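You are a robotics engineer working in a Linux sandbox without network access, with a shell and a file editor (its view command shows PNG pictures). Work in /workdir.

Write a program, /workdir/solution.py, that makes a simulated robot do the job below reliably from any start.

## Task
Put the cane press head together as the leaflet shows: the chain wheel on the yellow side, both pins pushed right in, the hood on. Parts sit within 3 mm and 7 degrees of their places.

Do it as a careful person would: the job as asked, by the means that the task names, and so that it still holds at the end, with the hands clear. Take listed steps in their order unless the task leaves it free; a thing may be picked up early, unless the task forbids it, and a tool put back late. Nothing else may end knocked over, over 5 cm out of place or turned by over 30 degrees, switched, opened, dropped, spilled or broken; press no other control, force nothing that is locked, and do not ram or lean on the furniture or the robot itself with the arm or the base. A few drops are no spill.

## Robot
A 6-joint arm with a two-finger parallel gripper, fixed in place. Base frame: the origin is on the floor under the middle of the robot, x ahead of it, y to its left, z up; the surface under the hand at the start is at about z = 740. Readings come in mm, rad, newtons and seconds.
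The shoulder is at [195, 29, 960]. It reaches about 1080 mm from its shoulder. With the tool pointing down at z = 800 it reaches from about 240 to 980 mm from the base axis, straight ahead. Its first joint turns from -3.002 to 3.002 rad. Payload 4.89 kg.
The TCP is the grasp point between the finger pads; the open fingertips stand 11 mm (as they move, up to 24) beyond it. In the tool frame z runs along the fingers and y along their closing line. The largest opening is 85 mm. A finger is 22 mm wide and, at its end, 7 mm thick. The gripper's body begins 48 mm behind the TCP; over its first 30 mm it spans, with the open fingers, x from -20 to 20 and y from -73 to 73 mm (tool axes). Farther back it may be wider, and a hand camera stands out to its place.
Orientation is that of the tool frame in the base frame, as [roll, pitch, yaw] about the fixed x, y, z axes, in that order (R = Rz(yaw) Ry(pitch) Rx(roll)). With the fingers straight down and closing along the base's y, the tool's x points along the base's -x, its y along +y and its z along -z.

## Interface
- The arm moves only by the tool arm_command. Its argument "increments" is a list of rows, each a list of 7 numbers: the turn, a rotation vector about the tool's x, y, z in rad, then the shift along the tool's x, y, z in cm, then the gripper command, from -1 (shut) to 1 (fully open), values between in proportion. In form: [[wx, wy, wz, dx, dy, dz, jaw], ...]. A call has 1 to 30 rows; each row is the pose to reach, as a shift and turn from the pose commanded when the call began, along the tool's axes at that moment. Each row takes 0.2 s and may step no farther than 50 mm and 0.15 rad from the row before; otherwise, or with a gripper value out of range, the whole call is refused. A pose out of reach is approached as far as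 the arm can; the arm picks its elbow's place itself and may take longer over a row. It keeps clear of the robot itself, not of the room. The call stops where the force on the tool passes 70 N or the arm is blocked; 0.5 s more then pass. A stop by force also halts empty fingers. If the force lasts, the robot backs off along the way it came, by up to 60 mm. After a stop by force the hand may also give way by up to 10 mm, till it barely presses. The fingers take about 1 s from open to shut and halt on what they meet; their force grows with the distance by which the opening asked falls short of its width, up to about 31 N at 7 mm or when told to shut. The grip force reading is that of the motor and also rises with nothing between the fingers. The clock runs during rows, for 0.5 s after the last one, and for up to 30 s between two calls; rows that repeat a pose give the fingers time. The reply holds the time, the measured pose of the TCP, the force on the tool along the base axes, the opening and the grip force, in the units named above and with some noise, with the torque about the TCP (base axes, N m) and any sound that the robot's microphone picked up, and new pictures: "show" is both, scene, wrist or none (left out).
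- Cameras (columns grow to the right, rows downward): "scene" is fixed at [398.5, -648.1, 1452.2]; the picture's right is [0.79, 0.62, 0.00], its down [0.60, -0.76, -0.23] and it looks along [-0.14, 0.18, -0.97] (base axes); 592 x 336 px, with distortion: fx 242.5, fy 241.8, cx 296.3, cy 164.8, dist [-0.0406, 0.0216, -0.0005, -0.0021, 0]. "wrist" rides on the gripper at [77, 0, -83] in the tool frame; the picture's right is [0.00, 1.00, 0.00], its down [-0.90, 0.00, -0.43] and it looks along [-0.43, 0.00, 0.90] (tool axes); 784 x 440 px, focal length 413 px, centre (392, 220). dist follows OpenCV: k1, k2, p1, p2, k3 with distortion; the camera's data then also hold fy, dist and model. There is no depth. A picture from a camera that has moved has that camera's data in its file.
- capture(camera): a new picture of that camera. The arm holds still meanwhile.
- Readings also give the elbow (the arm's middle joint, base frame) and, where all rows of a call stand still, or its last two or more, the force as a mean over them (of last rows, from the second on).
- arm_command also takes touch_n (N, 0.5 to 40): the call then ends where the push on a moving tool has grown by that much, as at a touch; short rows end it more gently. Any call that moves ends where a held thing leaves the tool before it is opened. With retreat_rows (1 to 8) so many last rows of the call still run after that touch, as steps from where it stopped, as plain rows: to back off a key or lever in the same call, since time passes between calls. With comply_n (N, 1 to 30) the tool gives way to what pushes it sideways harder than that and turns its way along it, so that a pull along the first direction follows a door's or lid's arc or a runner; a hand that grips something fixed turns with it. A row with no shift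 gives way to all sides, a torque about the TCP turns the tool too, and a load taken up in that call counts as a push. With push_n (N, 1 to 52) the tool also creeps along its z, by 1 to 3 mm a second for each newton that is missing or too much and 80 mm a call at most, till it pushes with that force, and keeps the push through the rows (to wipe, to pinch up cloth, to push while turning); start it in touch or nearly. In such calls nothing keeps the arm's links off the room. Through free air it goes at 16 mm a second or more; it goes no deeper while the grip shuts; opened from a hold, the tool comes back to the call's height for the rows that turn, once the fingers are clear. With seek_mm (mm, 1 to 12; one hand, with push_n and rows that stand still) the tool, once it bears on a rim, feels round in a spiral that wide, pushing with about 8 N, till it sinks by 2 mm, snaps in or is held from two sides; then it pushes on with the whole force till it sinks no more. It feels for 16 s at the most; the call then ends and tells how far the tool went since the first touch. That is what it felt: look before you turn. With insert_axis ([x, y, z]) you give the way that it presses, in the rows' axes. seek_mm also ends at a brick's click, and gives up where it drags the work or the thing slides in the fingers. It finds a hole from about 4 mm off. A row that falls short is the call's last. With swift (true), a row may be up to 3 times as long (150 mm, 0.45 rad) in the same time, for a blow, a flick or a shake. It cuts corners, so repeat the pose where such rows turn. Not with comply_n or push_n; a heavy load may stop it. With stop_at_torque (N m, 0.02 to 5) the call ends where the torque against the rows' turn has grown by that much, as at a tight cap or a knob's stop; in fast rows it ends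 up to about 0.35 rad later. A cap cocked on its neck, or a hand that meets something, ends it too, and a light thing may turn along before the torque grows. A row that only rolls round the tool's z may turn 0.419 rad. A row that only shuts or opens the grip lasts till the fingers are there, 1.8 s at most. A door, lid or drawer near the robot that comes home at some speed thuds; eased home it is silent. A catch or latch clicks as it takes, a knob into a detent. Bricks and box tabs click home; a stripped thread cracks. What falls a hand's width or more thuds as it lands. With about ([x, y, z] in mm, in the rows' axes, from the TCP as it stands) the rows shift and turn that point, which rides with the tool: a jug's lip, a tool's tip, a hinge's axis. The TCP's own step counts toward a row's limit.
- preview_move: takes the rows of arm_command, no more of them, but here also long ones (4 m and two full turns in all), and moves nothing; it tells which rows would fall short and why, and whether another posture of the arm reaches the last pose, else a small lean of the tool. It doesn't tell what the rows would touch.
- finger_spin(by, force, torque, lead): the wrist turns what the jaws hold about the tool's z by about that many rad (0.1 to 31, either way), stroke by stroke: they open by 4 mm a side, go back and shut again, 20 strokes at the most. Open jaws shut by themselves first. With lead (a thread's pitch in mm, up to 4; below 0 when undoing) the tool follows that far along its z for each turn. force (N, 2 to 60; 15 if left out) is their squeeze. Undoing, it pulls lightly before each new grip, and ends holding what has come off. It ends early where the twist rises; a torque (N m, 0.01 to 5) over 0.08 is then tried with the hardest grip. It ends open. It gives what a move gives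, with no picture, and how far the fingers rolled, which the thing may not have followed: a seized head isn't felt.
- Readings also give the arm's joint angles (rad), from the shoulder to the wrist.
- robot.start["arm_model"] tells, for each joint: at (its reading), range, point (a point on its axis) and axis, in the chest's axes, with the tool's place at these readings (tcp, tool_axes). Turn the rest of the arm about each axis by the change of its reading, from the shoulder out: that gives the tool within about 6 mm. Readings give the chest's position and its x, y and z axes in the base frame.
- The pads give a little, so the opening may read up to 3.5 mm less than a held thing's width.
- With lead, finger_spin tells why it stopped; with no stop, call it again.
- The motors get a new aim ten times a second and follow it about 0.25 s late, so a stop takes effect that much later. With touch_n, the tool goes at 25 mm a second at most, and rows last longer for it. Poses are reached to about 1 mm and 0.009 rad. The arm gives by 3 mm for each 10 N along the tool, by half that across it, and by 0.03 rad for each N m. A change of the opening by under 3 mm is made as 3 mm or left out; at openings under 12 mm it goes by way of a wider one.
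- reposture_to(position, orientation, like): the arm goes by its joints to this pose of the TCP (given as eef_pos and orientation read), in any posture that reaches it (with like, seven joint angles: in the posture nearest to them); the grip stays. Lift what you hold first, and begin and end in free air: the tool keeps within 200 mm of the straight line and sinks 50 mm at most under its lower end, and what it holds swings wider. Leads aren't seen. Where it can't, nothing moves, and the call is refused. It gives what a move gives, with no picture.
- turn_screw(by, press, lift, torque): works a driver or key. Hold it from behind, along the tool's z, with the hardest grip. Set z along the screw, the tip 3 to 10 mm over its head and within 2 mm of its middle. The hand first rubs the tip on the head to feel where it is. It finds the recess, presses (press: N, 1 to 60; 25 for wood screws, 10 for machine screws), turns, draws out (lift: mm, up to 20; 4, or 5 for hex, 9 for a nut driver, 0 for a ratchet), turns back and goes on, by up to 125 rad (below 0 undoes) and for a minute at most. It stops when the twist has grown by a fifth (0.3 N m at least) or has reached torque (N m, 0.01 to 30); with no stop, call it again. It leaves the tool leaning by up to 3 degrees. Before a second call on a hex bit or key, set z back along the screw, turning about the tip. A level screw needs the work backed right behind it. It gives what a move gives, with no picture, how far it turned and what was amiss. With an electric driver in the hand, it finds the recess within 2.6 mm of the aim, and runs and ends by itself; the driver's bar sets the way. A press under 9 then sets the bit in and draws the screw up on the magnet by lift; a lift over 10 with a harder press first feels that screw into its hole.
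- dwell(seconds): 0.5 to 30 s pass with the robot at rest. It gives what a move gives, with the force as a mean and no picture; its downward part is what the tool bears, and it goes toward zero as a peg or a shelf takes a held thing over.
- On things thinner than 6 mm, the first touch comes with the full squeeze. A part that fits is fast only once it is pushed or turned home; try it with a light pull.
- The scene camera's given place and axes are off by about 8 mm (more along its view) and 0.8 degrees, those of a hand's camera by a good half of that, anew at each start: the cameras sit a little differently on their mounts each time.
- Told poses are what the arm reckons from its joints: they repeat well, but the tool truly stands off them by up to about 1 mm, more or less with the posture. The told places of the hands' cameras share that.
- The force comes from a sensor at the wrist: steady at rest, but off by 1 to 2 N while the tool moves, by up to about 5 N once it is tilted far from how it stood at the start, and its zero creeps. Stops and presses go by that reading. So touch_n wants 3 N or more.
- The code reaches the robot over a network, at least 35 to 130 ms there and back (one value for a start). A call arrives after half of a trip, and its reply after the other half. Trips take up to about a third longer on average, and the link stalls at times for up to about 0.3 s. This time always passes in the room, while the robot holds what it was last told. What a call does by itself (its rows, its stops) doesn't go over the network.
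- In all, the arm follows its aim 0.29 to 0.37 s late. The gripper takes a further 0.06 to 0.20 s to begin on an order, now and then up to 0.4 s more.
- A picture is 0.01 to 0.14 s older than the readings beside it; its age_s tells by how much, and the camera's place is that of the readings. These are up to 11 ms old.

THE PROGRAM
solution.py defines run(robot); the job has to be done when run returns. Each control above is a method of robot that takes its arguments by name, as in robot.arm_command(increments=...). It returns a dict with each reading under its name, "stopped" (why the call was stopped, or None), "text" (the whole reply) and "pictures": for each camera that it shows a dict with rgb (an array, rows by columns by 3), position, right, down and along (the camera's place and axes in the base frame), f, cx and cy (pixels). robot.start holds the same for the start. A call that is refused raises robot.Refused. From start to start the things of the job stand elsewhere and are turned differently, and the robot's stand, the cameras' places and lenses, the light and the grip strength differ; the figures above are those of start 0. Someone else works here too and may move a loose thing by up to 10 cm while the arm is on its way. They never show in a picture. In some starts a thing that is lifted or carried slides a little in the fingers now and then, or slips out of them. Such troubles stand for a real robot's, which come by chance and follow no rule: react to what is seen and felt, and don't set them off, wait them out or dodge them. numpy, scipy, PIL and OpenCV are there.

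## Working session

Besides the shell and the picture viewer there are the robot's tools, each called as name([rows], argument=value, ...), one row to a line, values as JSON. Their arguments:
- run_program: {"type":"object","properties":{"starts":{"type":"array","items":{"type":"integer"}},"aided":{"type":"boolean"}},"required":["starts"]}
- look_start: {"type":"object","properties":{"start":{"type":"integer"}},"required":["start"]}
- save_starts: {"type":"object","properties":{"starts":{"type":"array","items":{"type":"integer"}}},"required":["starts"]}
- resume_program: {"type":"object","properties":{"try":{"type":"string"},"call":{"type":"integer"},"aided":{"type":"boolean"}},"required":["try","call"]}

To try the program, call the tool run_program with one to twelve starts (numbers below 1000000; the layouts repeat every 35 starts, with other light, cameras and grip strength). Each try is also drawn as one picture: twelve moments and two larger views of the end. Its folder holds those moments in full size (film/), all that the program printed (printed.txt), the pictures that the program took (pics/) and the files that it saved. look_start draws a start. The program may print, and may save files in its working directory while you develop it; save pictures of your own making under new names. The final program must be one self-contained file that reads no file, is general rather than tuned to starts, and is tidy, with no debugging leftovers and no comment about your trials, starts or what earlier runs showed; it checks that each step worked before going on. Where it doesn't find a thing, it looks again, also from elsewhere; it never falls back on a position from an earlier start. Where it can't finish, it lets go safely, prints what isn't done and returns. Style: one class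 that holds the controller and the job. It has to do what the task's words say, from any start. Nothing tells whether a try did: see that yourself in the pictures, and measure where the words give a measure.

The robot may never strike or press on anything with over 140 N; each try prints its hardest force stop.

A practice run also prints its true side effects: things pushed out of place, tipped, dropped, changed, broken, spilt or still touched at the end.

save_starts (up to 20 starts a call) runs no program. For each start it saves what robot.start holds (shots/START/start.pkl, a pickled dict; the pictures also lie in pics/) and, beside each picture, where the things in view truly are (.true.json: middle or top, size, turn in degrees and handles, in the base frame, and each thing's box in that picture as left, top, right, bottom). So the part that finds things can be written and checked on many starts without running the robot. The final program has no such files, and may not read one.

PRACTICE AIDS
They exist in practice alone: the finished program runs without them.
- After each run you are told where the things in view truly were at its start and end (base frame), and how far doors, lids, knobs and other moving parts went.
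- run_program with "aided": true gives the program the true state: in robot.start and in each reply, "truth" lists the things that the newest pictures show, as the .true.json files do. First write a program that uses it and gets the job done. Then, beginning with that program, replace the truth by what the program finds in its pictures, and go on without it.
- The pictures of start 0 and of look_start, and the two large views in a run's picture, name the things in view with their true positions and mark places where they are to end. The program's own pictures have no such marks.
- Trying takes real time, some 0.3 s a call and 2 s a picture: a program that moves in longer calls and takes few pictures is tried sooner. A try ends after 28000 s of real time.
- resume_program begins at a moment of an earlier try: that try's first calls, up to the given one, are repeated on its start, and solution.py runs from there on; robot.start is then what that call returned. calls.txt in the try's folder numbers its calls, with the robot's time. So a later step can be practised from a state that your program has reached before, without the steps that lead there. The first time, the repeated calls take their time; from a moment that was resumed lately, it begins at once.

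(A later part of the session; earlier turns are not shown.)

```bash
cd /workdir && cat src/e_vision.py src/f_plan.py
```

```text
    # ---------------------------------------------------------------------------------------- seeing

    def make_view(self, picture):
        rgb = np.array(picture["rgb"], np.uint8)
        view = Record(told=told_camera(picture), f=picture["f"], centre=np.array([picture["cx"], picture["cy"]]) - 0.5)
        if np.any(picture.get("dist", 0)):
            lens = np.array([[view.f, 0, view.centre[0]], [0, picture.get("fy", view.f), view.centre[1]], [0, 0, 1]])
            square = np.array([[view.f, 0, view.centre[0]], [0, view.f, view.centre[1]], [0, 0, 1]])
            rgb = cv2.undistort(rgb, lens, np.array(picture["dist"], float), None, square)
        view.rgb, view.smooth = rgb, cv2.GaussianBlur(rgb.astype(np.float32), (0, 0), 0.7)
        view.masks, view.fingers = colour_masks(rgb, self.table_tint), round(self.width())
        return view

    def look(self):
        return self.make_view(self.robot.capture(camera="wrist")["pictures"]["wrist"])

    def camera(self, view):
        return view.told @ self.mount_error

    def project(self, view, points):
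        return pixels(view, apply(inv(self.camera(view)), points))

    def evidence(self, view, colour, ignore=None):
        """Where the colour shows and no known thing accounts for it, and which pixels can tell at all."""
        image, to_camera = view.masks[colour] / np.float32(100), inv(self.camera(view))
        blank = draw(view, hand(view.fingers).pieces, inv(self.mount @ self.mount_error), 7)
        for thing in self.others(ignore):
            covered = draw(view, thing.kind.body.pieces, to_camera @ thing.pose, 1)
            if colour in thing.kind.foil:
                covered &= (image < 0.25) | draw(view, thing.kind.foil[colour], to_camera @ thing.pose, 2)
            blank |= covered
        if self.table_edge is not None and colour != "paper":
            # A blob that only just overlaps the table's edge is a part; one that goes on beyond is the room.
            top, above = (np.insert(self.table_edge, 2, self.table_z + z, axis=1) for z in (0, 30))
            beyond = ~draw(view, [np.vstack([top, above])], to_camera)
            blobs = cv2.connectedComponents(((image > 0) | beyond).astype(np.uint8))[1]
            image[np.isin(blobs, np.unique(blobs[beyond])) & ~draw(view, [top], to_camera)] = 0
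        image[blank] = 0
        return image, (~blank).astype(np.float32)

    def others(self, ignore=None):
        """The known things that can stand in the way of a look."""
        return [thing for thing in self.things if thing.kind.name not in ("board", "side table") and thing is not ignore]

    def named(self, *names):
        return [thing for thing in self.things if thing.kind.name in names]

    def mosaic(self, views, images, centre, radius, height):
        """A level grid, 4 mm a cell, and the share of the views that show the colour at each cell."""
        ticks = np.arange(-radius, radius + 1, 4.0)
        cells = np.dstack([*np.meshgrid(ticks + centre[0], ticks + centre[1]), np.full((len(ticks),) * 2, height)])
        total, weight = 0, 0.3
        for view, (image, known) in zip(views, images):
            uv = self.project(view, cells)
            total, weight = total + sample(np.maximum(image, 0), uv), weight + sample(known, uv)
        return cells, total / weight

    def inshore(self, place):
        """How far a place is in from the table's edge."""
        return np.inf if self.table_edge is None else cv2.pointPolygonTest(self.table_edge, (place[0], place[1]), True)

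    def ground(self, place):
        """The height of what lies under a place: the seated pan, the frame's base, a board or the table."""
        heights = [self.table_z]
        for thing in self.things:
            if thing.kind.deck and (thing.step or thing.kind.size > FIXTURE_SIZE):
                if (np.abs(apply(inv(thing.pose), place)[:2]) < thing.kind.body.high[:2]).all():
                    heights.append(thing.pose[2, 3] + thing.kind.deck)
        return max(heights)

    def stood(self, kind, place, attitude):
        """The pose of a thing with this attitude that stands on the ground at a place."""
        return moved(attitude, (*place[:2], self.ground(place) - apply(attitude, kind.body.corners)[:, 2].min()))

    def candidates(self, kind, views, images, centre, radius, count):
        """Places where a blob of the kind's main colour and size stands out from its surroundings."""
        piece = np.vstack([piece for colour, piece in kind.patches if colour == kind.patches[0][0]])
        width = np.sqrt(np.prod(np.ptp(piece, axis=0)[:2])) / 4
        height = self.table_z + (22 if kind.size < FIXTURE_SIZE else BOARD_TOP)
        cells, mean = self.mosaic(views, images, centre, radius + 3 * width, height)
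        blob = cv2.GaussianBlur(mean, (0, 0), 0.3 * width)
        score = blob - 0.6 * cv2.GaussianBlur(mean, (0, 0), 0.9 * width)
        peaks = (score == cv2.dilate(score, np.ones((int(width) | 1,) * 2, np.uint8))) & (score > 0.08)
        places = cells[peaks][np.argsort(-score[peaks])]
        return [p for p in places if self.inshore(p) > -4 and np.linalg.norm((p - centre)[:2]) < radius * 1.42][:count]

    @staticmethod
    def coverage(patches, T, sheets, layer=0):
        """The evidence for the patches' colours inside their silhouettes; with layer 1, the most there could be."""
        return sum(sum_inside(images[colour][layer], outline(view, apply(to_camera @ T, piece)))
                   for view, to_camera, images in sheets for colour, piece in patches)

    def colour_match(self, kind, T, sheets):
        """How well the least convincing of the kind's colours shows where it should, from -1 to 1."""
        groups = [[patch for patch in kind.patches if patch[0] == colour] for colour in sheets[0][2]]
        return min(self.coverage(group, T, sheets) / (self.coverage(group, T, sheets, 1) + 50) for group in groups)

    def polish(self, kind, T, sheets, steps=(0.25, 0.12, 0.05)):
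        """Shifts and turns a pose until its silhouettes gather the most colour."""
        best = self.coverage(kind.patches, T, sheets)
        moves = np.diag([1, 1, 0, 0, 0, 3 / kind.size])[[0, 1, 5]]
        for size in np.array(steps) * kind.size ** 0.75:
            for _ in range(6):
                before = best
                for move in np.vstack([moves, -moves]):
                    score = self.coverage(kind.patches, nudged(T, move * size), sheets)
                    if score > best:
                        best, T = score, nudged(T, move * size)
                if best == before:
                    break
        return T

    def edge_rows(self, body, T, view, reach, blockers):
        """Measures the model's edges in a view: offsets, weights, lengths, and slopes for the pose and the mount."""
        camera = self.camera(view)
        M = inv(camera) @ T
        index = visible_edges(body, inv(M)[:3, 3])
        points = apply(M, body.point[index])
        uv = pixels(view, points)
        shown = (points[:, 2] > 20) & ((uv > reach + 2) & (uv < np.array(view.rgb.shape[1::-1]) - reach - 3)).all(1)
        gripper = hand(view.fingers), camera @ inv(self.mount @ self.mount_error), 2.0
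        for other, S, grow in [gripper] + blockers:
            if shown.any():
                shown[shown] = ~hides(other, apply(inv(S) @ camera, points[shown]), apply(inv(S), camera[:3, 3]), grow)
        if not shown.any():
            return np.zeros((0, 15))
        index, points, uv = index[shown], points[shown], uv[shown]
        tangent = pixels(view, points + body.step[index] @ M[:3, :3].T) - uv
        normal = unit(tangent)[:, ::-1] * (1, -1)
        offset, clear = find_edges(view, uv, normal, reach)
        slope = np.c_[normal, -(normal * points[:, :2]).sum(1) / points[:, 2]] * view.f / points[:, 2:]
        push = slope @ camera[:3, :3].T
        return np.c_[offset, clear, np.linalg.norm(tangent, axis=1), push, np.cross(body.point[index] @ T[:3, :3].T, push),
                     -slope, -np.cross(points, slope)]

    def blockers(self, T, size, views, ignore):
        """The known things that may hide something at this pose."""
        near = []
        eyes = [self.camera(view)[:3, 3] for view in views]
        for thing in self.others(ignore):
            middle, *local = apply(inv(thing.pose), [T[:3, 3], *eyes])
            if any(hides(thing.kind.body, middle[None], eye, size * 0.6)[0] for eye in local):
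                near.append((thing.kind.body, thing.pose, -0.3))
        return near

    def fit(self, kind, T, views, reaches, leeway=None, ignore=None, axes=np.eye(3), calibrate=False):
        """Fits a model's edges to the views. The leeway (mm and degrees, along axes) holds it near where it began."""
        leeway = leeway or ((30, 30, 0.3, 0.01, 0.01, 10) if kind.size > FIXTURE_SIZE else (6, 6, 4, 15, 15, 15))
        stiffness = np.zeros((12, 12))
        both = np.kron(np.eye(2), axes)
        stiffness[:6, :6] = both @ np.diag((np.array(leeway) * DEGREES) ** -2.0) @ both.T
        stiffness[6:, 6:] = np.diag((np.array([5, 5, 5, 1, 1, 1]) * DEGREES * (1 if calibrate else 1e-6)) ** -2.0)
        start, blockers = T, self.blockers(T, kind.size, views, ignore)
        for reach in reaches:
            rows = np.vstack([np.zeros((0, 15))] + [self.edge_rows(kind.body, T, view, reach, blockers) for view in views])
            offset, clear, length, J = rows[:, 0], rows[:, 1], rows[:, 2], rows[:, 3:]
            strain = np.r_[T[:3, 3] - start[:3, 3], untwist(T @ inv(start))[3:], untwist(self.mount_error) * calibrate]
            step = np.zeros(12)
            for scale in (0.8, 0.5, 0.35, 0.3):
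                weight = clear * np.minimum(length / 5, 1) / (1 + ((offset - J @ step) / (scale * reach)) ** 2) ** 2
                step = np.linalg.solve(J.T @ (J * weight[:, None]) + stiffness, J.T @ (weight * offset) - stiffness @ strain)
            T = nudged(T, step[:6])
            if calibrate:
                self.mount_error = self.mount_error @ twist(step[6:])
        tolerance = np.maximum(0.7, 0.3 * np.linalg.norm(J[:, :3], axis=1))
        matched = length @ (clear * np.exp(-((offset - J @ step) / tolerance) ** 2))
        return Record(kind=kind, pose=T, step=None, support=matched / max(length.sum(), 1), length=length.sum(),
                      score=matched - 0.2 * length.sum())

    def shake(self, best, views, jumps, leeway, ignore, axes):
        """Tries jumps (mm and degrees, along axes) off a fit, which may have locked on to a neighbouring edge."""
        jumps = [np.kron(np.eye(2), axes) @ (jump * DEGREES) for jump in np.diag(jumps) if jump.any()]
        for _ in range(4):
            tries = [self.fit(best.kind, nudged(best.pose, sign * jump), views, (5, 3, 2, 1.5), leeway, ignore, axes)
                     for jump in jumps for sign in (1, -1)]
            top = max(tries, key=lambda found: found.support)
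            if top.support < best.support + 0.025:
                break
            best = top
        return best

    def groove_lead(self, kind, T, views, ignore):
        """By how many pixels of edge a bearing's groove shows better where the pose has it than on the other side."""
        if kind.telltale is None:
            return np.inf
        scores, blockers = [], self.blockers(T, kind.size, views, ignore)
        for P in (T, T @ turn(X, 180)):
            offset, clear, length = np.vstack([self.edge_rows(kind.telltale, P, view, 3, blockers) for view in views])[:, :3].T
            scores.append(length @ (clear * np.exp(-(offset / 1.5) ** 2) - 0.45))
        return scores[0] - scores[1]

    def sheets(self, kind, views, ignore=None):
        colours = {colour for colour, _ in kind.patches}
        return [(view, inv(self.camera(view)), {c: self.evidence(view, c, ignore) for c in colours}) for view in views]

    def best_fit(self, kind, starts, sheets, ignore):
        """Fits the model's edges from each start, and returns the fit with the most merit."""
        views, large = [sheet[0] for sheet in sheets], kind.size > FIXTURE_SIZE
        scale = max(1.0, min(view.f / gap(self.camera(view), starts[0])[0] for view in views))
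        reaches = np.array([14, 10, 6, 4] if large else [5.5, 4, 2.5]) * scale
        fits = [self.fit(kind, T, views if large else views[:3], reaches.round(), ignore=ignore) for T in starts]
        starts = distinct([found.pose for found in sorted(fits, key=lambda found: -found.score)], kind, 5, 6)
        starts += [starts[0] @ turn(X, 180)] * (len(kind.rests) > 1)
        fits = [self.fit(kind, T, views, (4, 3, 2, 2, 1.5), ignore=ignore) for T in starts]
        for found in fits:
            found.merit = (found.score / (max(other.length for other in fits) + 3 * kind.size * scale)
                           + 0.3 * self.colour_match(kind, found.pose, sheets))
        return max(fits, key=lambda found: found.merit)

    def identify(self, kind, sheets, place, ignore=None, yaws=range(0, 360, 15)):
        """The pose that best explains what shows near a place as a thing of this kind."""
        around = place + box(-1, 1, -1, 1, 0, 0) * kind.size / 4
        shown = [sample(images[kind.patches[0][0]][1], self.project(view, around)[None]).sum() for view, _, images in sheets]
        sheets = [sheets[k] for k in np.argsort(shown)[::-1][:8 if kind.size > FIXTURE_SIZE else 4] if shown[k] > 0]
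        if not sheets:
            return None

        def ranked(poses):
            return sorted(poses, key=lambda T: -self.coverage(kind.patches, T, sheets))

        blocky, known = len(kind.rests) > 1, [ignore.pose] if ignore else []
        tilts = kind.tilts if blocky else kind.tilts[:1]
        attitudes = distinct([turn(Z, yaw) @ tilt @ rest for rest in kind.rests for tilt in tilts for yaw in yaws], kind, 999, 2)
        starts = ranked(moved(self.stood(kind, place, A), offset) for A in attitudes for offset in kind.offsets)
        first = self.polish(kind, starts[0], sheets)
        starts = ranked(moved(T, (first - starts[0])[:3, 3] * (1, 1, 0)) for T in starts)
        if not blocky:
            starts = ranked(self.polish(kind, T, sheets) for T in starts[:3] + distinct(starts, kind, 4, 25)[1:])
            return self.best_fit(kind, starts + [starts[0] @ tilt for tilt in kind.tilts[1:]] + known, sheets, ignore)
        if self.colour_match(kind, first, sheets) < -0.25:
            return None
        best, others = None, sorted(starts[30:], key=lambda T: np.abs(T[2, :3]).max() < 0.99)
        for batch in (starts[:30], others[:60], others[60:110]):
            if batch and (best is None or FAINT < best.merit < BEYOND_DOUBT):
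                known = [best.pose] if best else known
                best = self.best_fit(kind, [self.polish(kind, T, sheets, (0.1,)) for T in batch] + known, sheets, ignore)
        return best

    def locate(self, kind, views, centre, radius, wanted=1):
        """Up to so many things of this kind near a place, the most convincing first."""
        sheets, fits = self.sheets(kind, views), []
        for place in self.candidates(kind, views, [s[2][kind.patches[0][0]] for s in sheets], centre, radius, wanted + 3):
            found = self.identify(kind, sheets, place)
            if found and found.merit > FAINT and not self.overlaps(found, self.others()):
                if not self.overlaps(found, [other for other in fits if other.merit > found.merit]):
                    fits = [other for other in fits if not self.overlaps(found, [other])] + [found]
            if sum(found.merit > CONVINCING for found in fits) >= wanted:
                break
        return sorted(fits, key=lambda found: -found.merit)[:wanted]

    @staticmethod
    def overlaps(thing, others):
        core = apply(thing.pose, thing.kind.skin * 0.6)
        return any(distance(other.kind.body, apply(inv(other.pose), core)).min() < -1.1 for other in others
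                   if other.kind.name != "stand" and (thing.kind.name != "board" or other.kind.name == "board"))

    def area(self, views, colour):
        """The places at the table's height round the frame that show a colour."""
        cells, share = self.mosaic(views, [self.evidence(v, colour) for v in views], self.frame.pose[:3, 3], 760, self.table_z)
        return cells[cv2.morphologyEx((share > 0.6).astype(np.uint8), cv2.MORPH_OPEN, np.ones((5, 5), np.uint8)) > 0]

    def find_table(self, views):
        """Finds the table's outline, and whether another table adjoins one of its ends."""
        self.table_edge = None
        top, wood = self.area(views, "table"), self.area(views, "wood")
        if len(top) < 1000:
            raise RuntimeError("the table doesn't show")
        self.table_edge = cv2.convexHull(top[:, :2].astype(np.float32))[:, 0]
        middle, size, degrees = cv2.minAreaRect(self.table_edge)
        for half_turn in (0, 180):
            end = shift(*middle, self.table_z) @ turn(Z, degrees + 90 * np.argmax(size) + half_turn) @ shift(max(size) / 2)
            if np.sum(apply(inv(end), wood)[:, 0] > 10) > 300 and not self.named("side table"):
                self.things.append(Record(kind=self.kinds["side table"], pose=end, step=None))

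    # -------------------------------------------------------------------------------------- planning

    def reachable(self, paths):
        """For each list of tool poses: whether the arm reaches them all, and its joints at the first."""
        paths = np.array(paths).reshape(len(paths), -1, 4, 4)
        q, reached = self.joints(paths)
        return reached.reshape(len(paths), -1).all(1), q[::paths.shape[1]]

    @staticmethod
    def cramp(room):
        return max(0.0, 7 - room) ** 2 / 12

    @staticmethod
    def strain(q):
        """The cost of a posture: a wrist rolled far round, an elbow stretched out."""
        return abs(q[5] - q[0]) / 8 + 3 * max(0.0, 0.5 - q[2])

    def mistrust(self, T):
        """The cost of going again to where moves have ended in a setback."""
        return 2 * sum(np.less(gap(S, T), (BACK_OFF + 15, 25)).all() for S in self.mishaps)

    def grips_in_reach(self, kind, P):
        """The grips that the arm can bring to a part at this pose, with what each would cost in the open."""
        usable = [grip for grip in kind.grips if lean(P @ grip.pose) < MOST_LEAN]
        tools = [P @ grip.pose for grip in usable]
        reached, q = self.reachable([[T, T @ shift(z=-BACK_OFF), moved(T, LIFT * Z)] for T in tools])
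        return [Record(grip=grip, tool=T, joints=joints, opening=None,
                       cost=grip.cost + lean(T) / 30 + self.strain(joints) + self.mistrust(T))
                for grip, T, ok, joints in zip(usable, tools, reached, q) if ok]

    def has_room(self, thing, pick):
        """Whether the hand can get to a grip. The first call settles how wide to open, and adds to the cost."""
        if pick.opening is None:
            pick.opening, T, options = 0, pick.tool, []
            closed = self.hand_room(T, pick.grip.width, thing)
            if closed > WORK_ROOM and self.arm_room(pick.joints) > 10:
                closed = min(closed, *(self.hand_room(moved(T, Z * up), pick.grip.width, thing) for up in (LIFT / 2, LIFT)))
                for extra, cost in ((16, 0.0), (9, 0.8)):
                    opening = max(pick.grip.width + extra, 13)
                    room = min(closed, *(self.hand_room(T @ shift(z=-back), opening, thing) for back in (0, 15, 30, BACK_OFF)))
                    options += [(cost + self.cramp(room), opening)] * bool(room > WORK_ROOM)
                    if room > 6:
                        break
            if options:
                pick.cost, pick.opening = pick.cost + min(options)[0], min(options)[1]
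        return pick.opening > 0

    @staticmethod
    def run_in(kind, step):
        """How far out of its seat a part is clear of the frame."""
        corners = apply(step.seat, kind.body.corners)
        return (POST_TOP - corners[:, 2].min() if step.way[2] else corners[:, 1].max() + POST_FACE) + 9

    def seat_option(self, thing, step, T, width, least_room=WORK_ROOM):
        """How far short of the seated tool pose T the hand has to let go, and what that costs; None if it can't."""
        out = -self.frame.pose[:3, :3] @ step.way
        run_in, last = self.run_in(thing.kind, step), 12.0
        if not thing.kind.slide and self.hand_room(T, width, thing) < least_room:
            return None
        reached, q = self.reachable([[moved(T, out * d) for d in (0, run_in / 2, run_in + HOVER)]])
        if not reached[0] or self.arm_room(q[0]) < 10:
            return None
        rooms, short = [], run_in
        while short > 0:
            lower = max(0, short - np.clip(last - 2, 2, 10))
            last = min(self.hand_room(moved(T, out * lower), w, thing) for w in (width, width + RELEASE))
            if last < least_room + 1.5 * bool(thing.kind.slide):
                break
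            rooms, short = rooms + [last], lower
        if short > min(thing.kind.slide, max(0, run_in - 35)):
            return None
        room = np.percentile(rooms, 40) if short else min(rooms)
        return Record(short=short, cost=self.cramp(room) + short / 25 + lean(T) / 15 + self.strain(q[0]))

    def plan_direct(self, thing, step, picks):
        """The best way from where the part lies straight into its seat, or None."""
        spins = [turn(X, angle) for angle in range(-40, 41, 10)] if thing.kind.spins else [np.eye(4)]
        seats = [step.seat @ S @ spin for S in thing.kind.symmetry for spin in spins]
        pairs = [(pick.cost + lean(seat @ pick.grip.pose) / 15, pick, seat) for pick in picks for seat in seats
                 if lean(seat @ pick.grip.pose) < 37]
        best = None
        for least, pick, seat in sorted(pairs, key=lambda pair: pair[0]):
            if best and least > best.cost - 0.3 - best.short / 25:
                break
            if pick.opening != 0:
                option = self.seat_option(thing, step, self.frame.pose @ seat @ pick.grip.pose, pick.grip.width)
                if option and self.has_room(thing, pick) and (best is None or pick.cost + option.cost < best.cost):
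                    best = Record(pick=pick, seat=seat, cost=pick.cost + option.cost, short=option.short)
        return best

    def free_spots(self, thing):
        """Level places within easy reach where a part can be put down, the roomiest first."""
        grid = np.mgrid[-520:521:20, -320:201:20, 0:1].reshape(3, -1).T
        places = np.array([p for p in apply(self.frame.pose, grid) if 420 < np.linalg.norm(p[:2]) < 850])
        room = np.minimum(130.0, [0.8 * self.inshore(p) for p in places])
        for other in self.things:
            if other.kind.name == "board":
                local = np.abs(apply(inv(other.pose), places)[:, :2]) - other.kind.body.high[:2]
                room[np.abs(local.max(1)) < thing.kind.size / 2 + 12] = 0
            elif other is not thing:
                near = cKDTree(apply(other.pose, other.kind.skin)[:, :2]).query(places[:, :2])[0]
                room = np.minimum(room, near * (0.7 if other.kind.size > FIXTURE_SIZE else 1))
        spots = []
        for k in np.argsort(np.linalg.norm(places - thing.pose[:3, 3], axis=1) / 25 - room):
            if room[k] > thing.kind.size / 2 + 12 and len(spots) < 4 and all(gap(pose(places[k]), pose(s))[0] > 70 for s in spots):
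                spots.append(places[k])
        return spots

    def plan_rest(self, thing, picks):
        """A pick and a free spot that leave the part as upright as can be, and handy for the next grip."""
        kind = thing.kind
        picks = list(itertools.islice((p for p in sorted(picks, key=lambda p: p.cost) if self.has_room(thing, p)), 50))
        spins = [turn(X, angle) for angle in (0, 20, -20)] if kind.spins else [np.eye(4)]
        tail = kind.tilts[-1] if kind.spins else np.eye(4)
        rests = [tail @ rest @ S @ spin for rest in kind.rests for S in kind.symmetry for spin in spins]
        options = []
        for rank, spot in enumerate(self.free_spots(thing)):
            out = self.outward(spot)
            for rest, yaw in itertools.product(rests, range(0, 360, 30)):
                P = self.stood(kind, spot, turn(Z, yaw) @ rest)
                top = max((P @ kind.symmetry)[:, :3, 2], key=lambda axis: axis[2] - 0.1 * axis @ out)
                upset = 0 if kind.spins else round(1 - top[2])
                awkward = 1 + top @ out if upset == 1 else abs(P[:3, 0] @ out) / 2
                options += [(20 * upset + 2 * awkward + rank / 2 + pick.cost + lean(P @ pick.grip.pose) / 30, pick, P)
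                            for pick in picks if lean(P @ pick.grip.pose) < MOST_LEAN]
        for _, pick, P in sorted(options, key=lambda option: option[0]):
            T = P @ pick.grip.pose
            if not self.mistrust(T) and self.hand_room(T, pick.grip.width + RELEASE, thing) > WORK_ROOM:
                reached, q = self.reachable([[T, T @ shift(z=-BACK_OFF), moved(T, LIFT * Z)]])
                if reached[0] and self.has_room(thing, Record(grip=pick.grip, tool=T, joints=q[0], opening=None, cost=0)):
                    return Record(pick=pick, rest=P)
        return None
```

```bash
cd /workdir && cat src/g_stock.py
```

```text
    # ---------------------------------------------------------------------------------- taking stock

    def look_at(self, target, range_, slant=0.0, roll=0.0, thing=None):
        """A list with one view of the target; an empty one if the camera can't be brought there."""
        if not self.held and self.hand_room(self.aim, 85) > 8:
            self.opening = 85.0
        T = self.viewpoint(target, range_, slant, roll, thing)
        if T is None:
            return []
        self.travel(T)
        return [self.look()]

    def frame_guesses(self):
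        """Where to look for the frame: where it was, wherever the first pictures show green, then all round."""
        places = [self.frame.pose[:3, 3]] if self.calibrated else []
        for picture in self.robot.start["pictures"].values():
            view = self.make_view(picture)
            green = view.masks["green"] / np.float32(100)
            places += self.candidates(self.kinds["frame"], [view], [(green, np.ones_like(green))], 500 * X, 800, 2)
        places += [apply(turn(Z, bearing), (780, 0, 0)) for bearing in (-60, -25, 10, 45, 80, -95)]
        return [np.r_[place[:2], self.table_z] for place in places if 400 < np.linalg.norm(place[:2]) < 1150]

    def balance_colours(self, views):
        """Takes the table's tint in these views as the colour reference."""
        log = np.log(np.vstack([np.zeros(3)] + [view.smooth[::4, ::4].reshape(-1, 3) for view in views]) + 4)
        u, v = log[:, 0] - log[:, 1], log[:, 2] - log[:, 1]
        table = (v - u > 0.2) & (v > -0.05) & (log[:, 1] > 4.2)
        if table.mean() > 0.05:
            self.table_tint = np.median(u[table]), np.median(v[table])
        for view in views:
            view.masks = colour_masks(view.rgb, self.table_tint)

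    def set_frame(self, T):
        """Notes where the frame stands, with the parts that sit in it."""
        if self.frame is None:
            self.frame = Record(kind=self.kinds["frame"], pose=T, step=None)
            self.things.append(self.frame)
        self.frame.pose = T
        for thing in self.things:
            if thing.step:
                thing.pose = T @ thing.seat

    def calibrate(self, views, reaches):
        """Fits the frame, the table's height and the camera's mount together. Returns whether the fit holds."""
        before = self.mount_error
        found = self.fit(self.frame.kind, self.frame.pose, views, reaches, (30, 30, 10, 0.01, 0.01, 10), self.frame, calibrate=True)
        if found.support < 0.8 * WELL_SEEN:
            self.mount_error = before
            return False
        self.set_frame(found.pose)
        self.table_z, self.calibrated = found.pose[2, 3], True
        return True

    def sight_frame(self, views, place, radius):
        known, self.things = self.things, []
        found = self.locate(self.kinds["frame"], views, place, radius)
        self.things = known
        if found:
            self.set_frame(found[0].pose)
        return bool(found)

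    def calibrate_afresh(self, views):
        """Calibrates with no good value for the mount yet. How single views disagree about the frame's place gives one."""
        kind, before, place = self.frame.kind, self.mount_error, self.frame.pose[:3, 3]
        rows, fits = [np.c_[np.zeros((3, 3)), np.eye(3) / 10, np.zeros(3)]], []
        for view in views:
            if self.sight_frame([view], place, 100):
                fits.append(self.fit(kind, self.frame.pose, [view], (14, 10, 6, 4, 3, 2), (30, 30, 20, 1, 1, 10), self.frame))
                rows.append(np.c_[np.eye(3), -self.camera(view)[:3, :3], fits[-1].pose[:3, 3]] * fits[-1].support ** 2)
        if len(fits) > 2:
            rows = np.vstack(rows)
            place, offset = np.linalg.lstsq(rows[:, :6], rows[:, 6], rcond=None)[0].reshape(2, 3)
            ahead = max(fits, key=lambda found: found.support).pose[:3, 0]
            self.mount_error = before @ pose(offset)
            self.set_frame(pose(place) @ turn(Z, np.degrees(np.arctan2(ahead[1], ahead[0]))))
            if self.calibrate(views, (12, 8, 6, 4, 3, 2, 2, 1.5, 1.5)):
                return True
        self.mount_error = before
        return False

    def circle_frame(self):
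        place, more_roll = self.frame.pose[:3, 3] + 80 * Z, self.variation[2] / 2
        return [view for range_, slant, roll in FRAME_VIEWS for view in self.look_at(place, range_, slant, roll + more_roll)]

    def find_frame(self):
        """Finds the frame and measures it from several sides. Returns the views."""
        if self.calibrated:
            views = self.circle_frame()
            if self.calibrate(views, (6, 4, 3, 2, 2, 1.5, 1.5)):
                return views
        for guess in self.frame_guesses():
            views = self.look_at(guess, 440, -10, self.variation[2])
            self.balance_colours(views)
            if self.sight_frame(views, guess, 280):
                views = self.circle_frame()
                self.balance_colours(views)
                if self.calibrate_afresh(views):
                    return views
        raise RuntimeError("the frame can't be found")

    def find_leaflet(self, views, places):
        """The leaflet stands behind the frame and faces the same way."""
        kind, F = self.kinds["leaflet"], self.frame.pose
        sheets, yaws = self.sheets(kind, views), np.degrees(np.arctan2(F[1, 0], F[0, 0])) + np.arange(-45, 46, 15)
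        fits = [self.identify(kind, sheets, place, yaws=yaws) for place in places + list(apply(F, [(-80, 270, 0), (80, 270, 0)]))]
        return sorted(filter(None, fits), key=lambda found: -found.merit)[:1]

    def note(self, thing, T):
        """Notes where a loose part lies; a round one that is held up off the ground lies on a stand."""
        if thing.kind.spins:
            across = unit(np.cross(Z, T[:3, 0]))
            T = tool_pose(T[:3, 3], across, np.cross(T[:3, 0], across))
            stands = [other for other in self.things if other.kind is thing.kind.stand and gap(other.pose, T)[0] < 30]
            for stand in stands:
                self.forget(stand)
            if T[2, 3] - self.stood(thing.kind, T[:3, 3], pose(axes=T[:3, :3]))[2, 3] > 4:
                self.things.append(Record(kind=thing.kind.stand, pose=T, step=None))
        thing.pose = T

    def wanted(self, name):
        return sum(step.name == name and not step.done for step in self.steps)

    def survey(self):
        """Finds the frame, the parts that aren't in it yet, and what stands round them."""
        dx, dy, roll = self.variation = next(self.variations)
        views = self.find_frame()
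        for x, y in SURVEY_PLACES:
            views += self.look_at(apply(self.frame.pose, (x + dx, y + dy, 0)), 400, -10, roll)
        if not self.calibrate(views, (3, 2, 2, 1.5, 1.5)):
            raise RuntimeError("the frame has been moved")
        leaflets = [thing.pose[:3, 3] for thing in self.named("leaflet")]
        self.things = self.named("frame", "stand", "side table") + [thing for thing in self.things if thing.step]
        self.find_table(views)
        self.things += self.find_leaflet(views, leaflets)
        for name, kind in self.kinds.items():
            wanted = 2 if name == "board" else self.wanted(name)
            for found in self.locate(kind, views, self.frame.pose[:3, 3], 600, wanted) if wanted else ():
                self.note(found, found.pose)
                self.things.append(found)

    def inspect(self, thing):
        """Measures a loose part from close by."""
        kind, place, views, found, lead = thing.kind, thing.pose[:3, 3], [], None, 0
        for slant, roll in ((0, 55), (0, -55), (25, 0), (-20, 0), (15, 130), (15, -130)):
            views += self.look_at(place, 170 + 0.6 * kind.size, slant, roll + self.variation[2] / 2, thing)
            if len(views) > 1:
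                found = self.identify(kind, self.sheets(kind, views, thing), place, thing)
                lead = self.groove_lead(kind, found.pose, views, thing) if found else 0
                if (lead > CLEAR_GROOVE and found.merit > CONVINCING) or len(views) == 4:
                    break
        if not found or found.merit < DOUBTFUL:
            self.forget(thing)
            raise RuntimeError(f"the {kind.name} isn't where it was")
        if lead < 0:
            found = self.fit(kind, found.pose @ turn(X, 180), views, (3, 2, 1.5), ignore=thing)
        self.note(thing, self.shake(found, views, (2, 2, 2, 0, 0, 0), None, thing, found.pose[:3, :3]).pose)
```

```bash
cd /workdir && cat src/h_job.py
```

```text
    # -------------------------------------------------------------------------------------- handling

    def lift_at(self, kind, P):
        """How far a part rises straight up from a pose: right out of the frame, if it lies between the posts."""
        points = apply(inv(self.frame.pose) @ P, kind.skin)
        inside = (np.abs(points[:, :2]) < (CHEEK + 10, POST_FACE)).all(1).any()
        return max(LIFT, (POST_TOP + HOVER - points[:, 2].min()) * inside)

    def pick(self, thing, pick):
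        """Takes a part with the planned grip, after a last look, and lifts it."""
        self.opening = pick.opening
        self.travel(pick.tool @ shift(z=-BACK_OFF))
        seen = self.fit(thing.kind, thing.pose, [self.look()], (8, 5, 3, 2, 1.5), (3, 3, 0.15, 0.2, 0.2, 3), thing)
        if seen.support < STILL_THERE or gap(seen.pose, thing.pose)[0] > 4:
            raise RuntimeError(f"the {thing.kind.name} has been moved")
        thing.pose, thing.home, thing.grip = seen.pose, seen.pose, pick.grip
        self.line(thing.pose @ thing.grip.pose @ shift(z=-BACK_OFF))
        self.grasp(thing)
        self.way_out = moved(self.aim, self.lift_at(thing.kind, thing.pose) * Z)
        self.leave()
        self.draw_in()

    def draw_in(self):
        """Brings a part that was taken near the table's edge in over the table, as far as the way is clear."""
        place = self.aim[:3, 3]
        inward = unit(np.r_[np.subtract(cv2.minAreaRect(self.table_edge)[0], place[:2]), 0])
        for length, rise in itertools.product(np.arange(INSHORE - self.inshore(place), 25, -25), (45, 75)):
            shares = np.linspace(0, 1, 13)[1:]
            way = [moved(self.aim, share * length * inward + min(1, 2 * share) * rise * Z) for share in shares]
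            q, reached = self.joints(way)
            if reached.all() and self.arm_room(q) > 10 and all(self.room(T) > 4 + 12 * k for k, T in zip(shares, way)):
                self.follow(way)
                return

    def grasp(self, thing):
        """Moves the open hand straight in to the part's grip, and shuts it."""
        opening, self.way_out = self.opening, self.aim
        if not self.creep(thing.pose @ thing.grip.pose, TOUCH, slow_end=4):
            raise RuntimeError(f"something is in the way of the {thing.kind.name}")
        self.set_fingers(0)
        if not -5 < self.reply["opening"] - thing.grip.width < 2.5:
            self.set_fingers(opening)
            raise RuntimeError(f"the grip on the {thing.kind.name} failed")
        self.held, thing.in_hand, thing.step = thing, inv(thing.grip.pose), None

    def leave(self):
        """Comes out of a tight place the way that was noted on going in."""
        if self.way_out is not None:
            self.line(self.way_out, 15)
            self.way_out = None

    def let_go(self):
        thing, self.held = self.held, None
        self.set_fingers(max(thing.grip.width + RELEASE, 13))

    def measure_grip(self, view):
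        """Measures how the part sits in the fingers: it may have slid, or turned about the closing line."""
        thing, tool, fits = self.held, self.measured(), []
        leeway = 1, 0.7, 0.7, 0.3, 1.5, max(0.3, thing.kind.swivel)
        for x, z, tilt in SLIDES:
            start = tool @ shift(x, 0, z) @ turn(Y, tilt) @ thing.in_hand
            fits.append(self.fit(thing.kind, start, [view], (9, 6, 4, 3, 2, 1.5), leeway, thing, tool[:3, :3]))
            fits[-1].merit = fits[-1].support - 0.004 * (abs(x) + z) - 0.002 * abs(tilt)
            if fits[-1].merit > CLEARLY_SEEN:
                fits = fits[-1:]
                break
        best = max((self.shake(found, [view], (2.5, 1.5, 2.5, 0, 5, thing.kind.swivel), leeway, thing, tool[:3, :3])
                    for found in sorted(fits, key=lambda found: -found.merit)[:2]), key=lambda found: found.support)
        if best.support < STILL_HELD:
            raise RuntimeError(f"the {thing.kind.name} has shifted in the fingers")
        if self.groove_lead(thing.kind, best.pose, [view], thing) < -CLEAR_GROOVE / 5:
            raise RuntimeError(f"the {thing.kind.name} is held upside down")
        thing.pose, thing.in_hand = best.pose, inv(tool) @ best.pose

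    def put_down(self, P):
        """Sets the held part down at a pose, by touch, with the hand turned as it was when it took the part."""
        thing = self.held
        T = P @ thing.grip.pose
        sag = apply(P, thing.kind.body.corners)[:, 2].min() - apply(T @ thing.in_hand, thing.kind.body.corners)[:, 2].min()
        self.travel(moved(T, (self.lift_at(thing.kind, P) + max(0, sag)) * Z))
        self.way_out = self.aim
        self.creep(moved(T, -5 * Z), TOUCH, slow_end=15)
        self.let_go()
        self.way_out = self.aim @ shift(z=-BACK_OFF)
        self.leave()

    def fetch(self, thing, step):
        """Takes a part in a grip with which it can go in, turning it over on the way if need be. False if it can't."""
        for moves in range(5):
            self.inspect(thing)
            picks = self.grips_in_reach(thing.kind, thing.pose)
            plan = self.plan_direct(thing, step, picks)
            easy = plan and (plan.cost - plan.short / 25 < 4 or moves > 1)
            detour = None if easy else self.plan_rest(thing, picks)
            if not (plan or detour):
                break
            self.pick(thing, (detour or plan).pick)
            if not detour:
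                thing.seat = plan.seat
                return True
            self.put_down(detour.rest)
        return False

    def track_frame(self, views):
        """Measures the frame again from close by. Returns whether it still stands where it did."""
        found = self.fit(self.frame.kind, self.frame.pose, views, (9, 6, 4, 3, 2, 1.5), (5, 5, 0.3, 0.01, 0.01, 2), self.frame)
        if found.support > FRAME_SUPPORT:
            self.set_frame(found.pose)
        return found.support > FRAME_SUPPORT

    def aim_at_seat(self, step):
        """The tool pose, in the frame's axes, that seats the held part, and how far short of it to let go.

        A part that has turned a little in the fingers is carried in as it is, if the hand has no room to set it true.
        """
        thing, aims = self.held, []
        true = thing.seat @ inv(thing.in_hand)
        planned = pose(thing.seat[:3, 3], (thing.seat @ thing.grip.pose)[:3, :3]) @ pose(-thing.in_hand[:3, 3])
        for T, cost in [(true, 0), (planned, 1.5)][:2 if step.way[2] and gap(true, planned)[1] < 5 else 1]:
            option = self.seat_option(thing, step, self.frame.pose @ T, thing.grip.width, 0.5)
            aims += [(cost + option.cost, T, option.short)] if option else []
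        if not aims:
            raise RuntimeError(f"the {step.name} sits askew in the fingers")
        return min(aims, key=lambda aim: aim[0])[1:]

    def push_in(self, step, T, short=0.0, slow_start=0.0):
        """Carries the held part along its guides to the tool pose T, or short of it, and lets go. False if it sticks."""
        thing, level, way = self.held, not step.way[2], self.frame.pose[:3, :3] @ step.way
        self.creep(moved(T, way * -(short or -4)), TOUCH * (2 if level else 1.3), slow_start, 0 if short else 10)
        arrived = (T - self.measured())[:3, 3] @ way < short + 2.5
        if arrived:
            if level:
                self.follow([moved(self.aim, way * press) for press in (1.5, 3, 3)])
            self.let_go()
            thing.step, thing.pose = step, self.frame.pose @ thing.seat
        self.leave()
        return arrived

    def insert(self, step):
        """Puts the held part into its seat and lets go."""
        thing, level = self.held, not step.way[2]
        run_in, seated = self.run_in(thing.kind, step), thing.seat @ thing.grip.pose

        def tool(back, aside=(0, 0, 0)):
            return self.frame.pose @ pose(aside - step.way * back) @ seated

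        for across, further in ASIDES:
            aside = across * X + further * np.cross(step.way, X)
            self.travel(tool(-45, 58 * Z) if level else tool(run_in + HOVER))
            view = self.look()
            if not self.track_frame([view]):
                self.find_frame()
                continue
            self.measure_grip(view)
            seated, short = self.aim_at_seat(step)
            if level:
                self.line(tool(run_in + HOVER, 58 * Z))
                self.line(tool(run_in + HOVER, aside), 20)
            self.line(tool(run_in, aside))
            self.way_out = tool(run_in + HOVER, aside)
            if self.push_in(step, tool(0, aside), short, 18):
                return
        raise RuntimeError(f"the {step.name} doesn't go in")

    def reseat(self, step, P):
        """Takes the step's part where it lies, at P near its seat, in the grip that brought it, and sets it right."""
        thing, way = step.part, self.frame.pose[:3, :3] @ step.way
        T, seated = P @ thing.grip.pose, self.frame.pose @ thing.seat @ thing.grip.pose
        proud = (seated - T)[:3, 3] @ way
        self.opening = max(thing.grip.width + RELEASE, 13)
        if self.hand_room(T, self.opening, thing) < 0.5:
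            raise RuntimeError(f"the {step.name} is stuck out of reach")
        self.travel(moved(T, -way * (self.run_in(thing.kind, step) + HOVER - proud)))
        thing.pose = P
        self.grasp(thing)
        self.line(moved(T, -2 * way))
        self.line(moved(seated, -way * (max(proud, 0) + 2)), 1)
        if not self.push_in(step, seated, self.aim_at_seat(step)[1]):
            self.insert(step)

    # ------------------------------------------------------------------------------------------- job

    def view_seat(self, step):
        """Looks at a step's seat from both sides. Returns the pose of the part that shows in its guides, or None."""
        thing, place, views = step.part, apply(self.frame.pose, step.seat[:3, 3]), []
        for slant, roll in ((12, 50), (12, -50), (30, 0), (-10, 0)):
            views += self.look_at(place, 270, slant, roll) if len(views) < 2 else []
        self.track_frame(views)
        sheets, leeway, best = self.sheets(thing.kind, views, thing), (2, 2, 3, 3, 3, 3), None
        for back in np.arange(0, self.run_in(thing.kind, step), 5):
            start = self.frame.pose @ pose(-back * step.way) @ thing.seat
            found = self.fit(thing.kind, start, views, (6, 4, 3, 2, 1.5), leeway, thing)
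            if not back:
                found = self.shake(found, views, (2, 2, 0, 0, 0, 0), leeway, thing, start[:3, :3])
            found.merit = found.support + 0.15 * self.colour_match(thing.kind, found.pose, sheets)
            if found.merit > max(WELL_SEEN + 0.05 * bool(back), best.merit + 0.05 if best else 0):
                best = found
            if best and best.merit > CLEARLY_SEEN:
                break
        return best and best.pose

    def check(self, step):
        """Sees whether the step's part sits in its seat, sets it right if need be, and notes the step as done."""
        thing = step.part
        for limit in (thing.kind.snug, thing.kind.snug, 2.4, 2.8):
            P = self.view_seat(step)
            self.forget(thing)
            if P is None:
                break
            thing.step, thing.pose = step, self.frame.pose @ thing.seat
            self.things.append(thing)
            off, degrees = gap(thing.pose, P)
            if off < limit and degrees < 5:
                step.done = True
                break
            self.reseat(step, P)
        return step.done

    def do(self, step):
        loose = [thing for thing in self.named(step.name) if not thing.step]
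        one_missing = sum(thing.merit > CONVINCING for thing in loose) < self.wanted(step.name)
        if step.part and one_missing and self.check(step):
            return
        for thing in loose:
            if self.fetch(thing, step):
                step.part = thing
                self.insert(step)
                if self.check(step):
                    return
                raise RuntimeError(f"the {step.name} isn't in its seat")
        raise RuntimeError(f"no {step.name} is to be had")

    def back_off(self):
        """Gets clear after a setback, and puts back what the hand holds."""
        self.leave()
        if self.held:
            self.put_down(self.held.home)

    def withdraw(self):
        """Sets down what the hand still holds, on whatever lies below it, and lifts the hand clear."""
        if self.held:
            self.creep(moved(self.aim, Z * (self.table_z - self.aim[2, 3])), TOUCH)
            self.let_go()
        self.line(self.raised(self.aim, 330))

    def work(self):
        self.back_off()
        self.survey()
        for step in self.steps:
            if not step.done:
                self.do(step)

    def succeeds(self, action):
        try:
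            action()
        except (RuntimeError, self.robot.Refused) as setback:
            print(f"Setback: {setback}.")
            self.mishaps.append(self.goal)
            return False
        return True

    def assemble(self):
        if not any(self.succeeds(self.work) for _ in range(MOST_SETBACKS)):
            self.succeeds(self.back_off)
        if not self.succeeds(self.withdraw):
            self.succeeds(self.withdraw)
        missing = [step.name for step in self.steps if not step.done]
        print(f"Not done: {', '.join(missing)}." if missing else "The press head is assembled.")


def run(robot):
    CanePress(robot).assemble()
```

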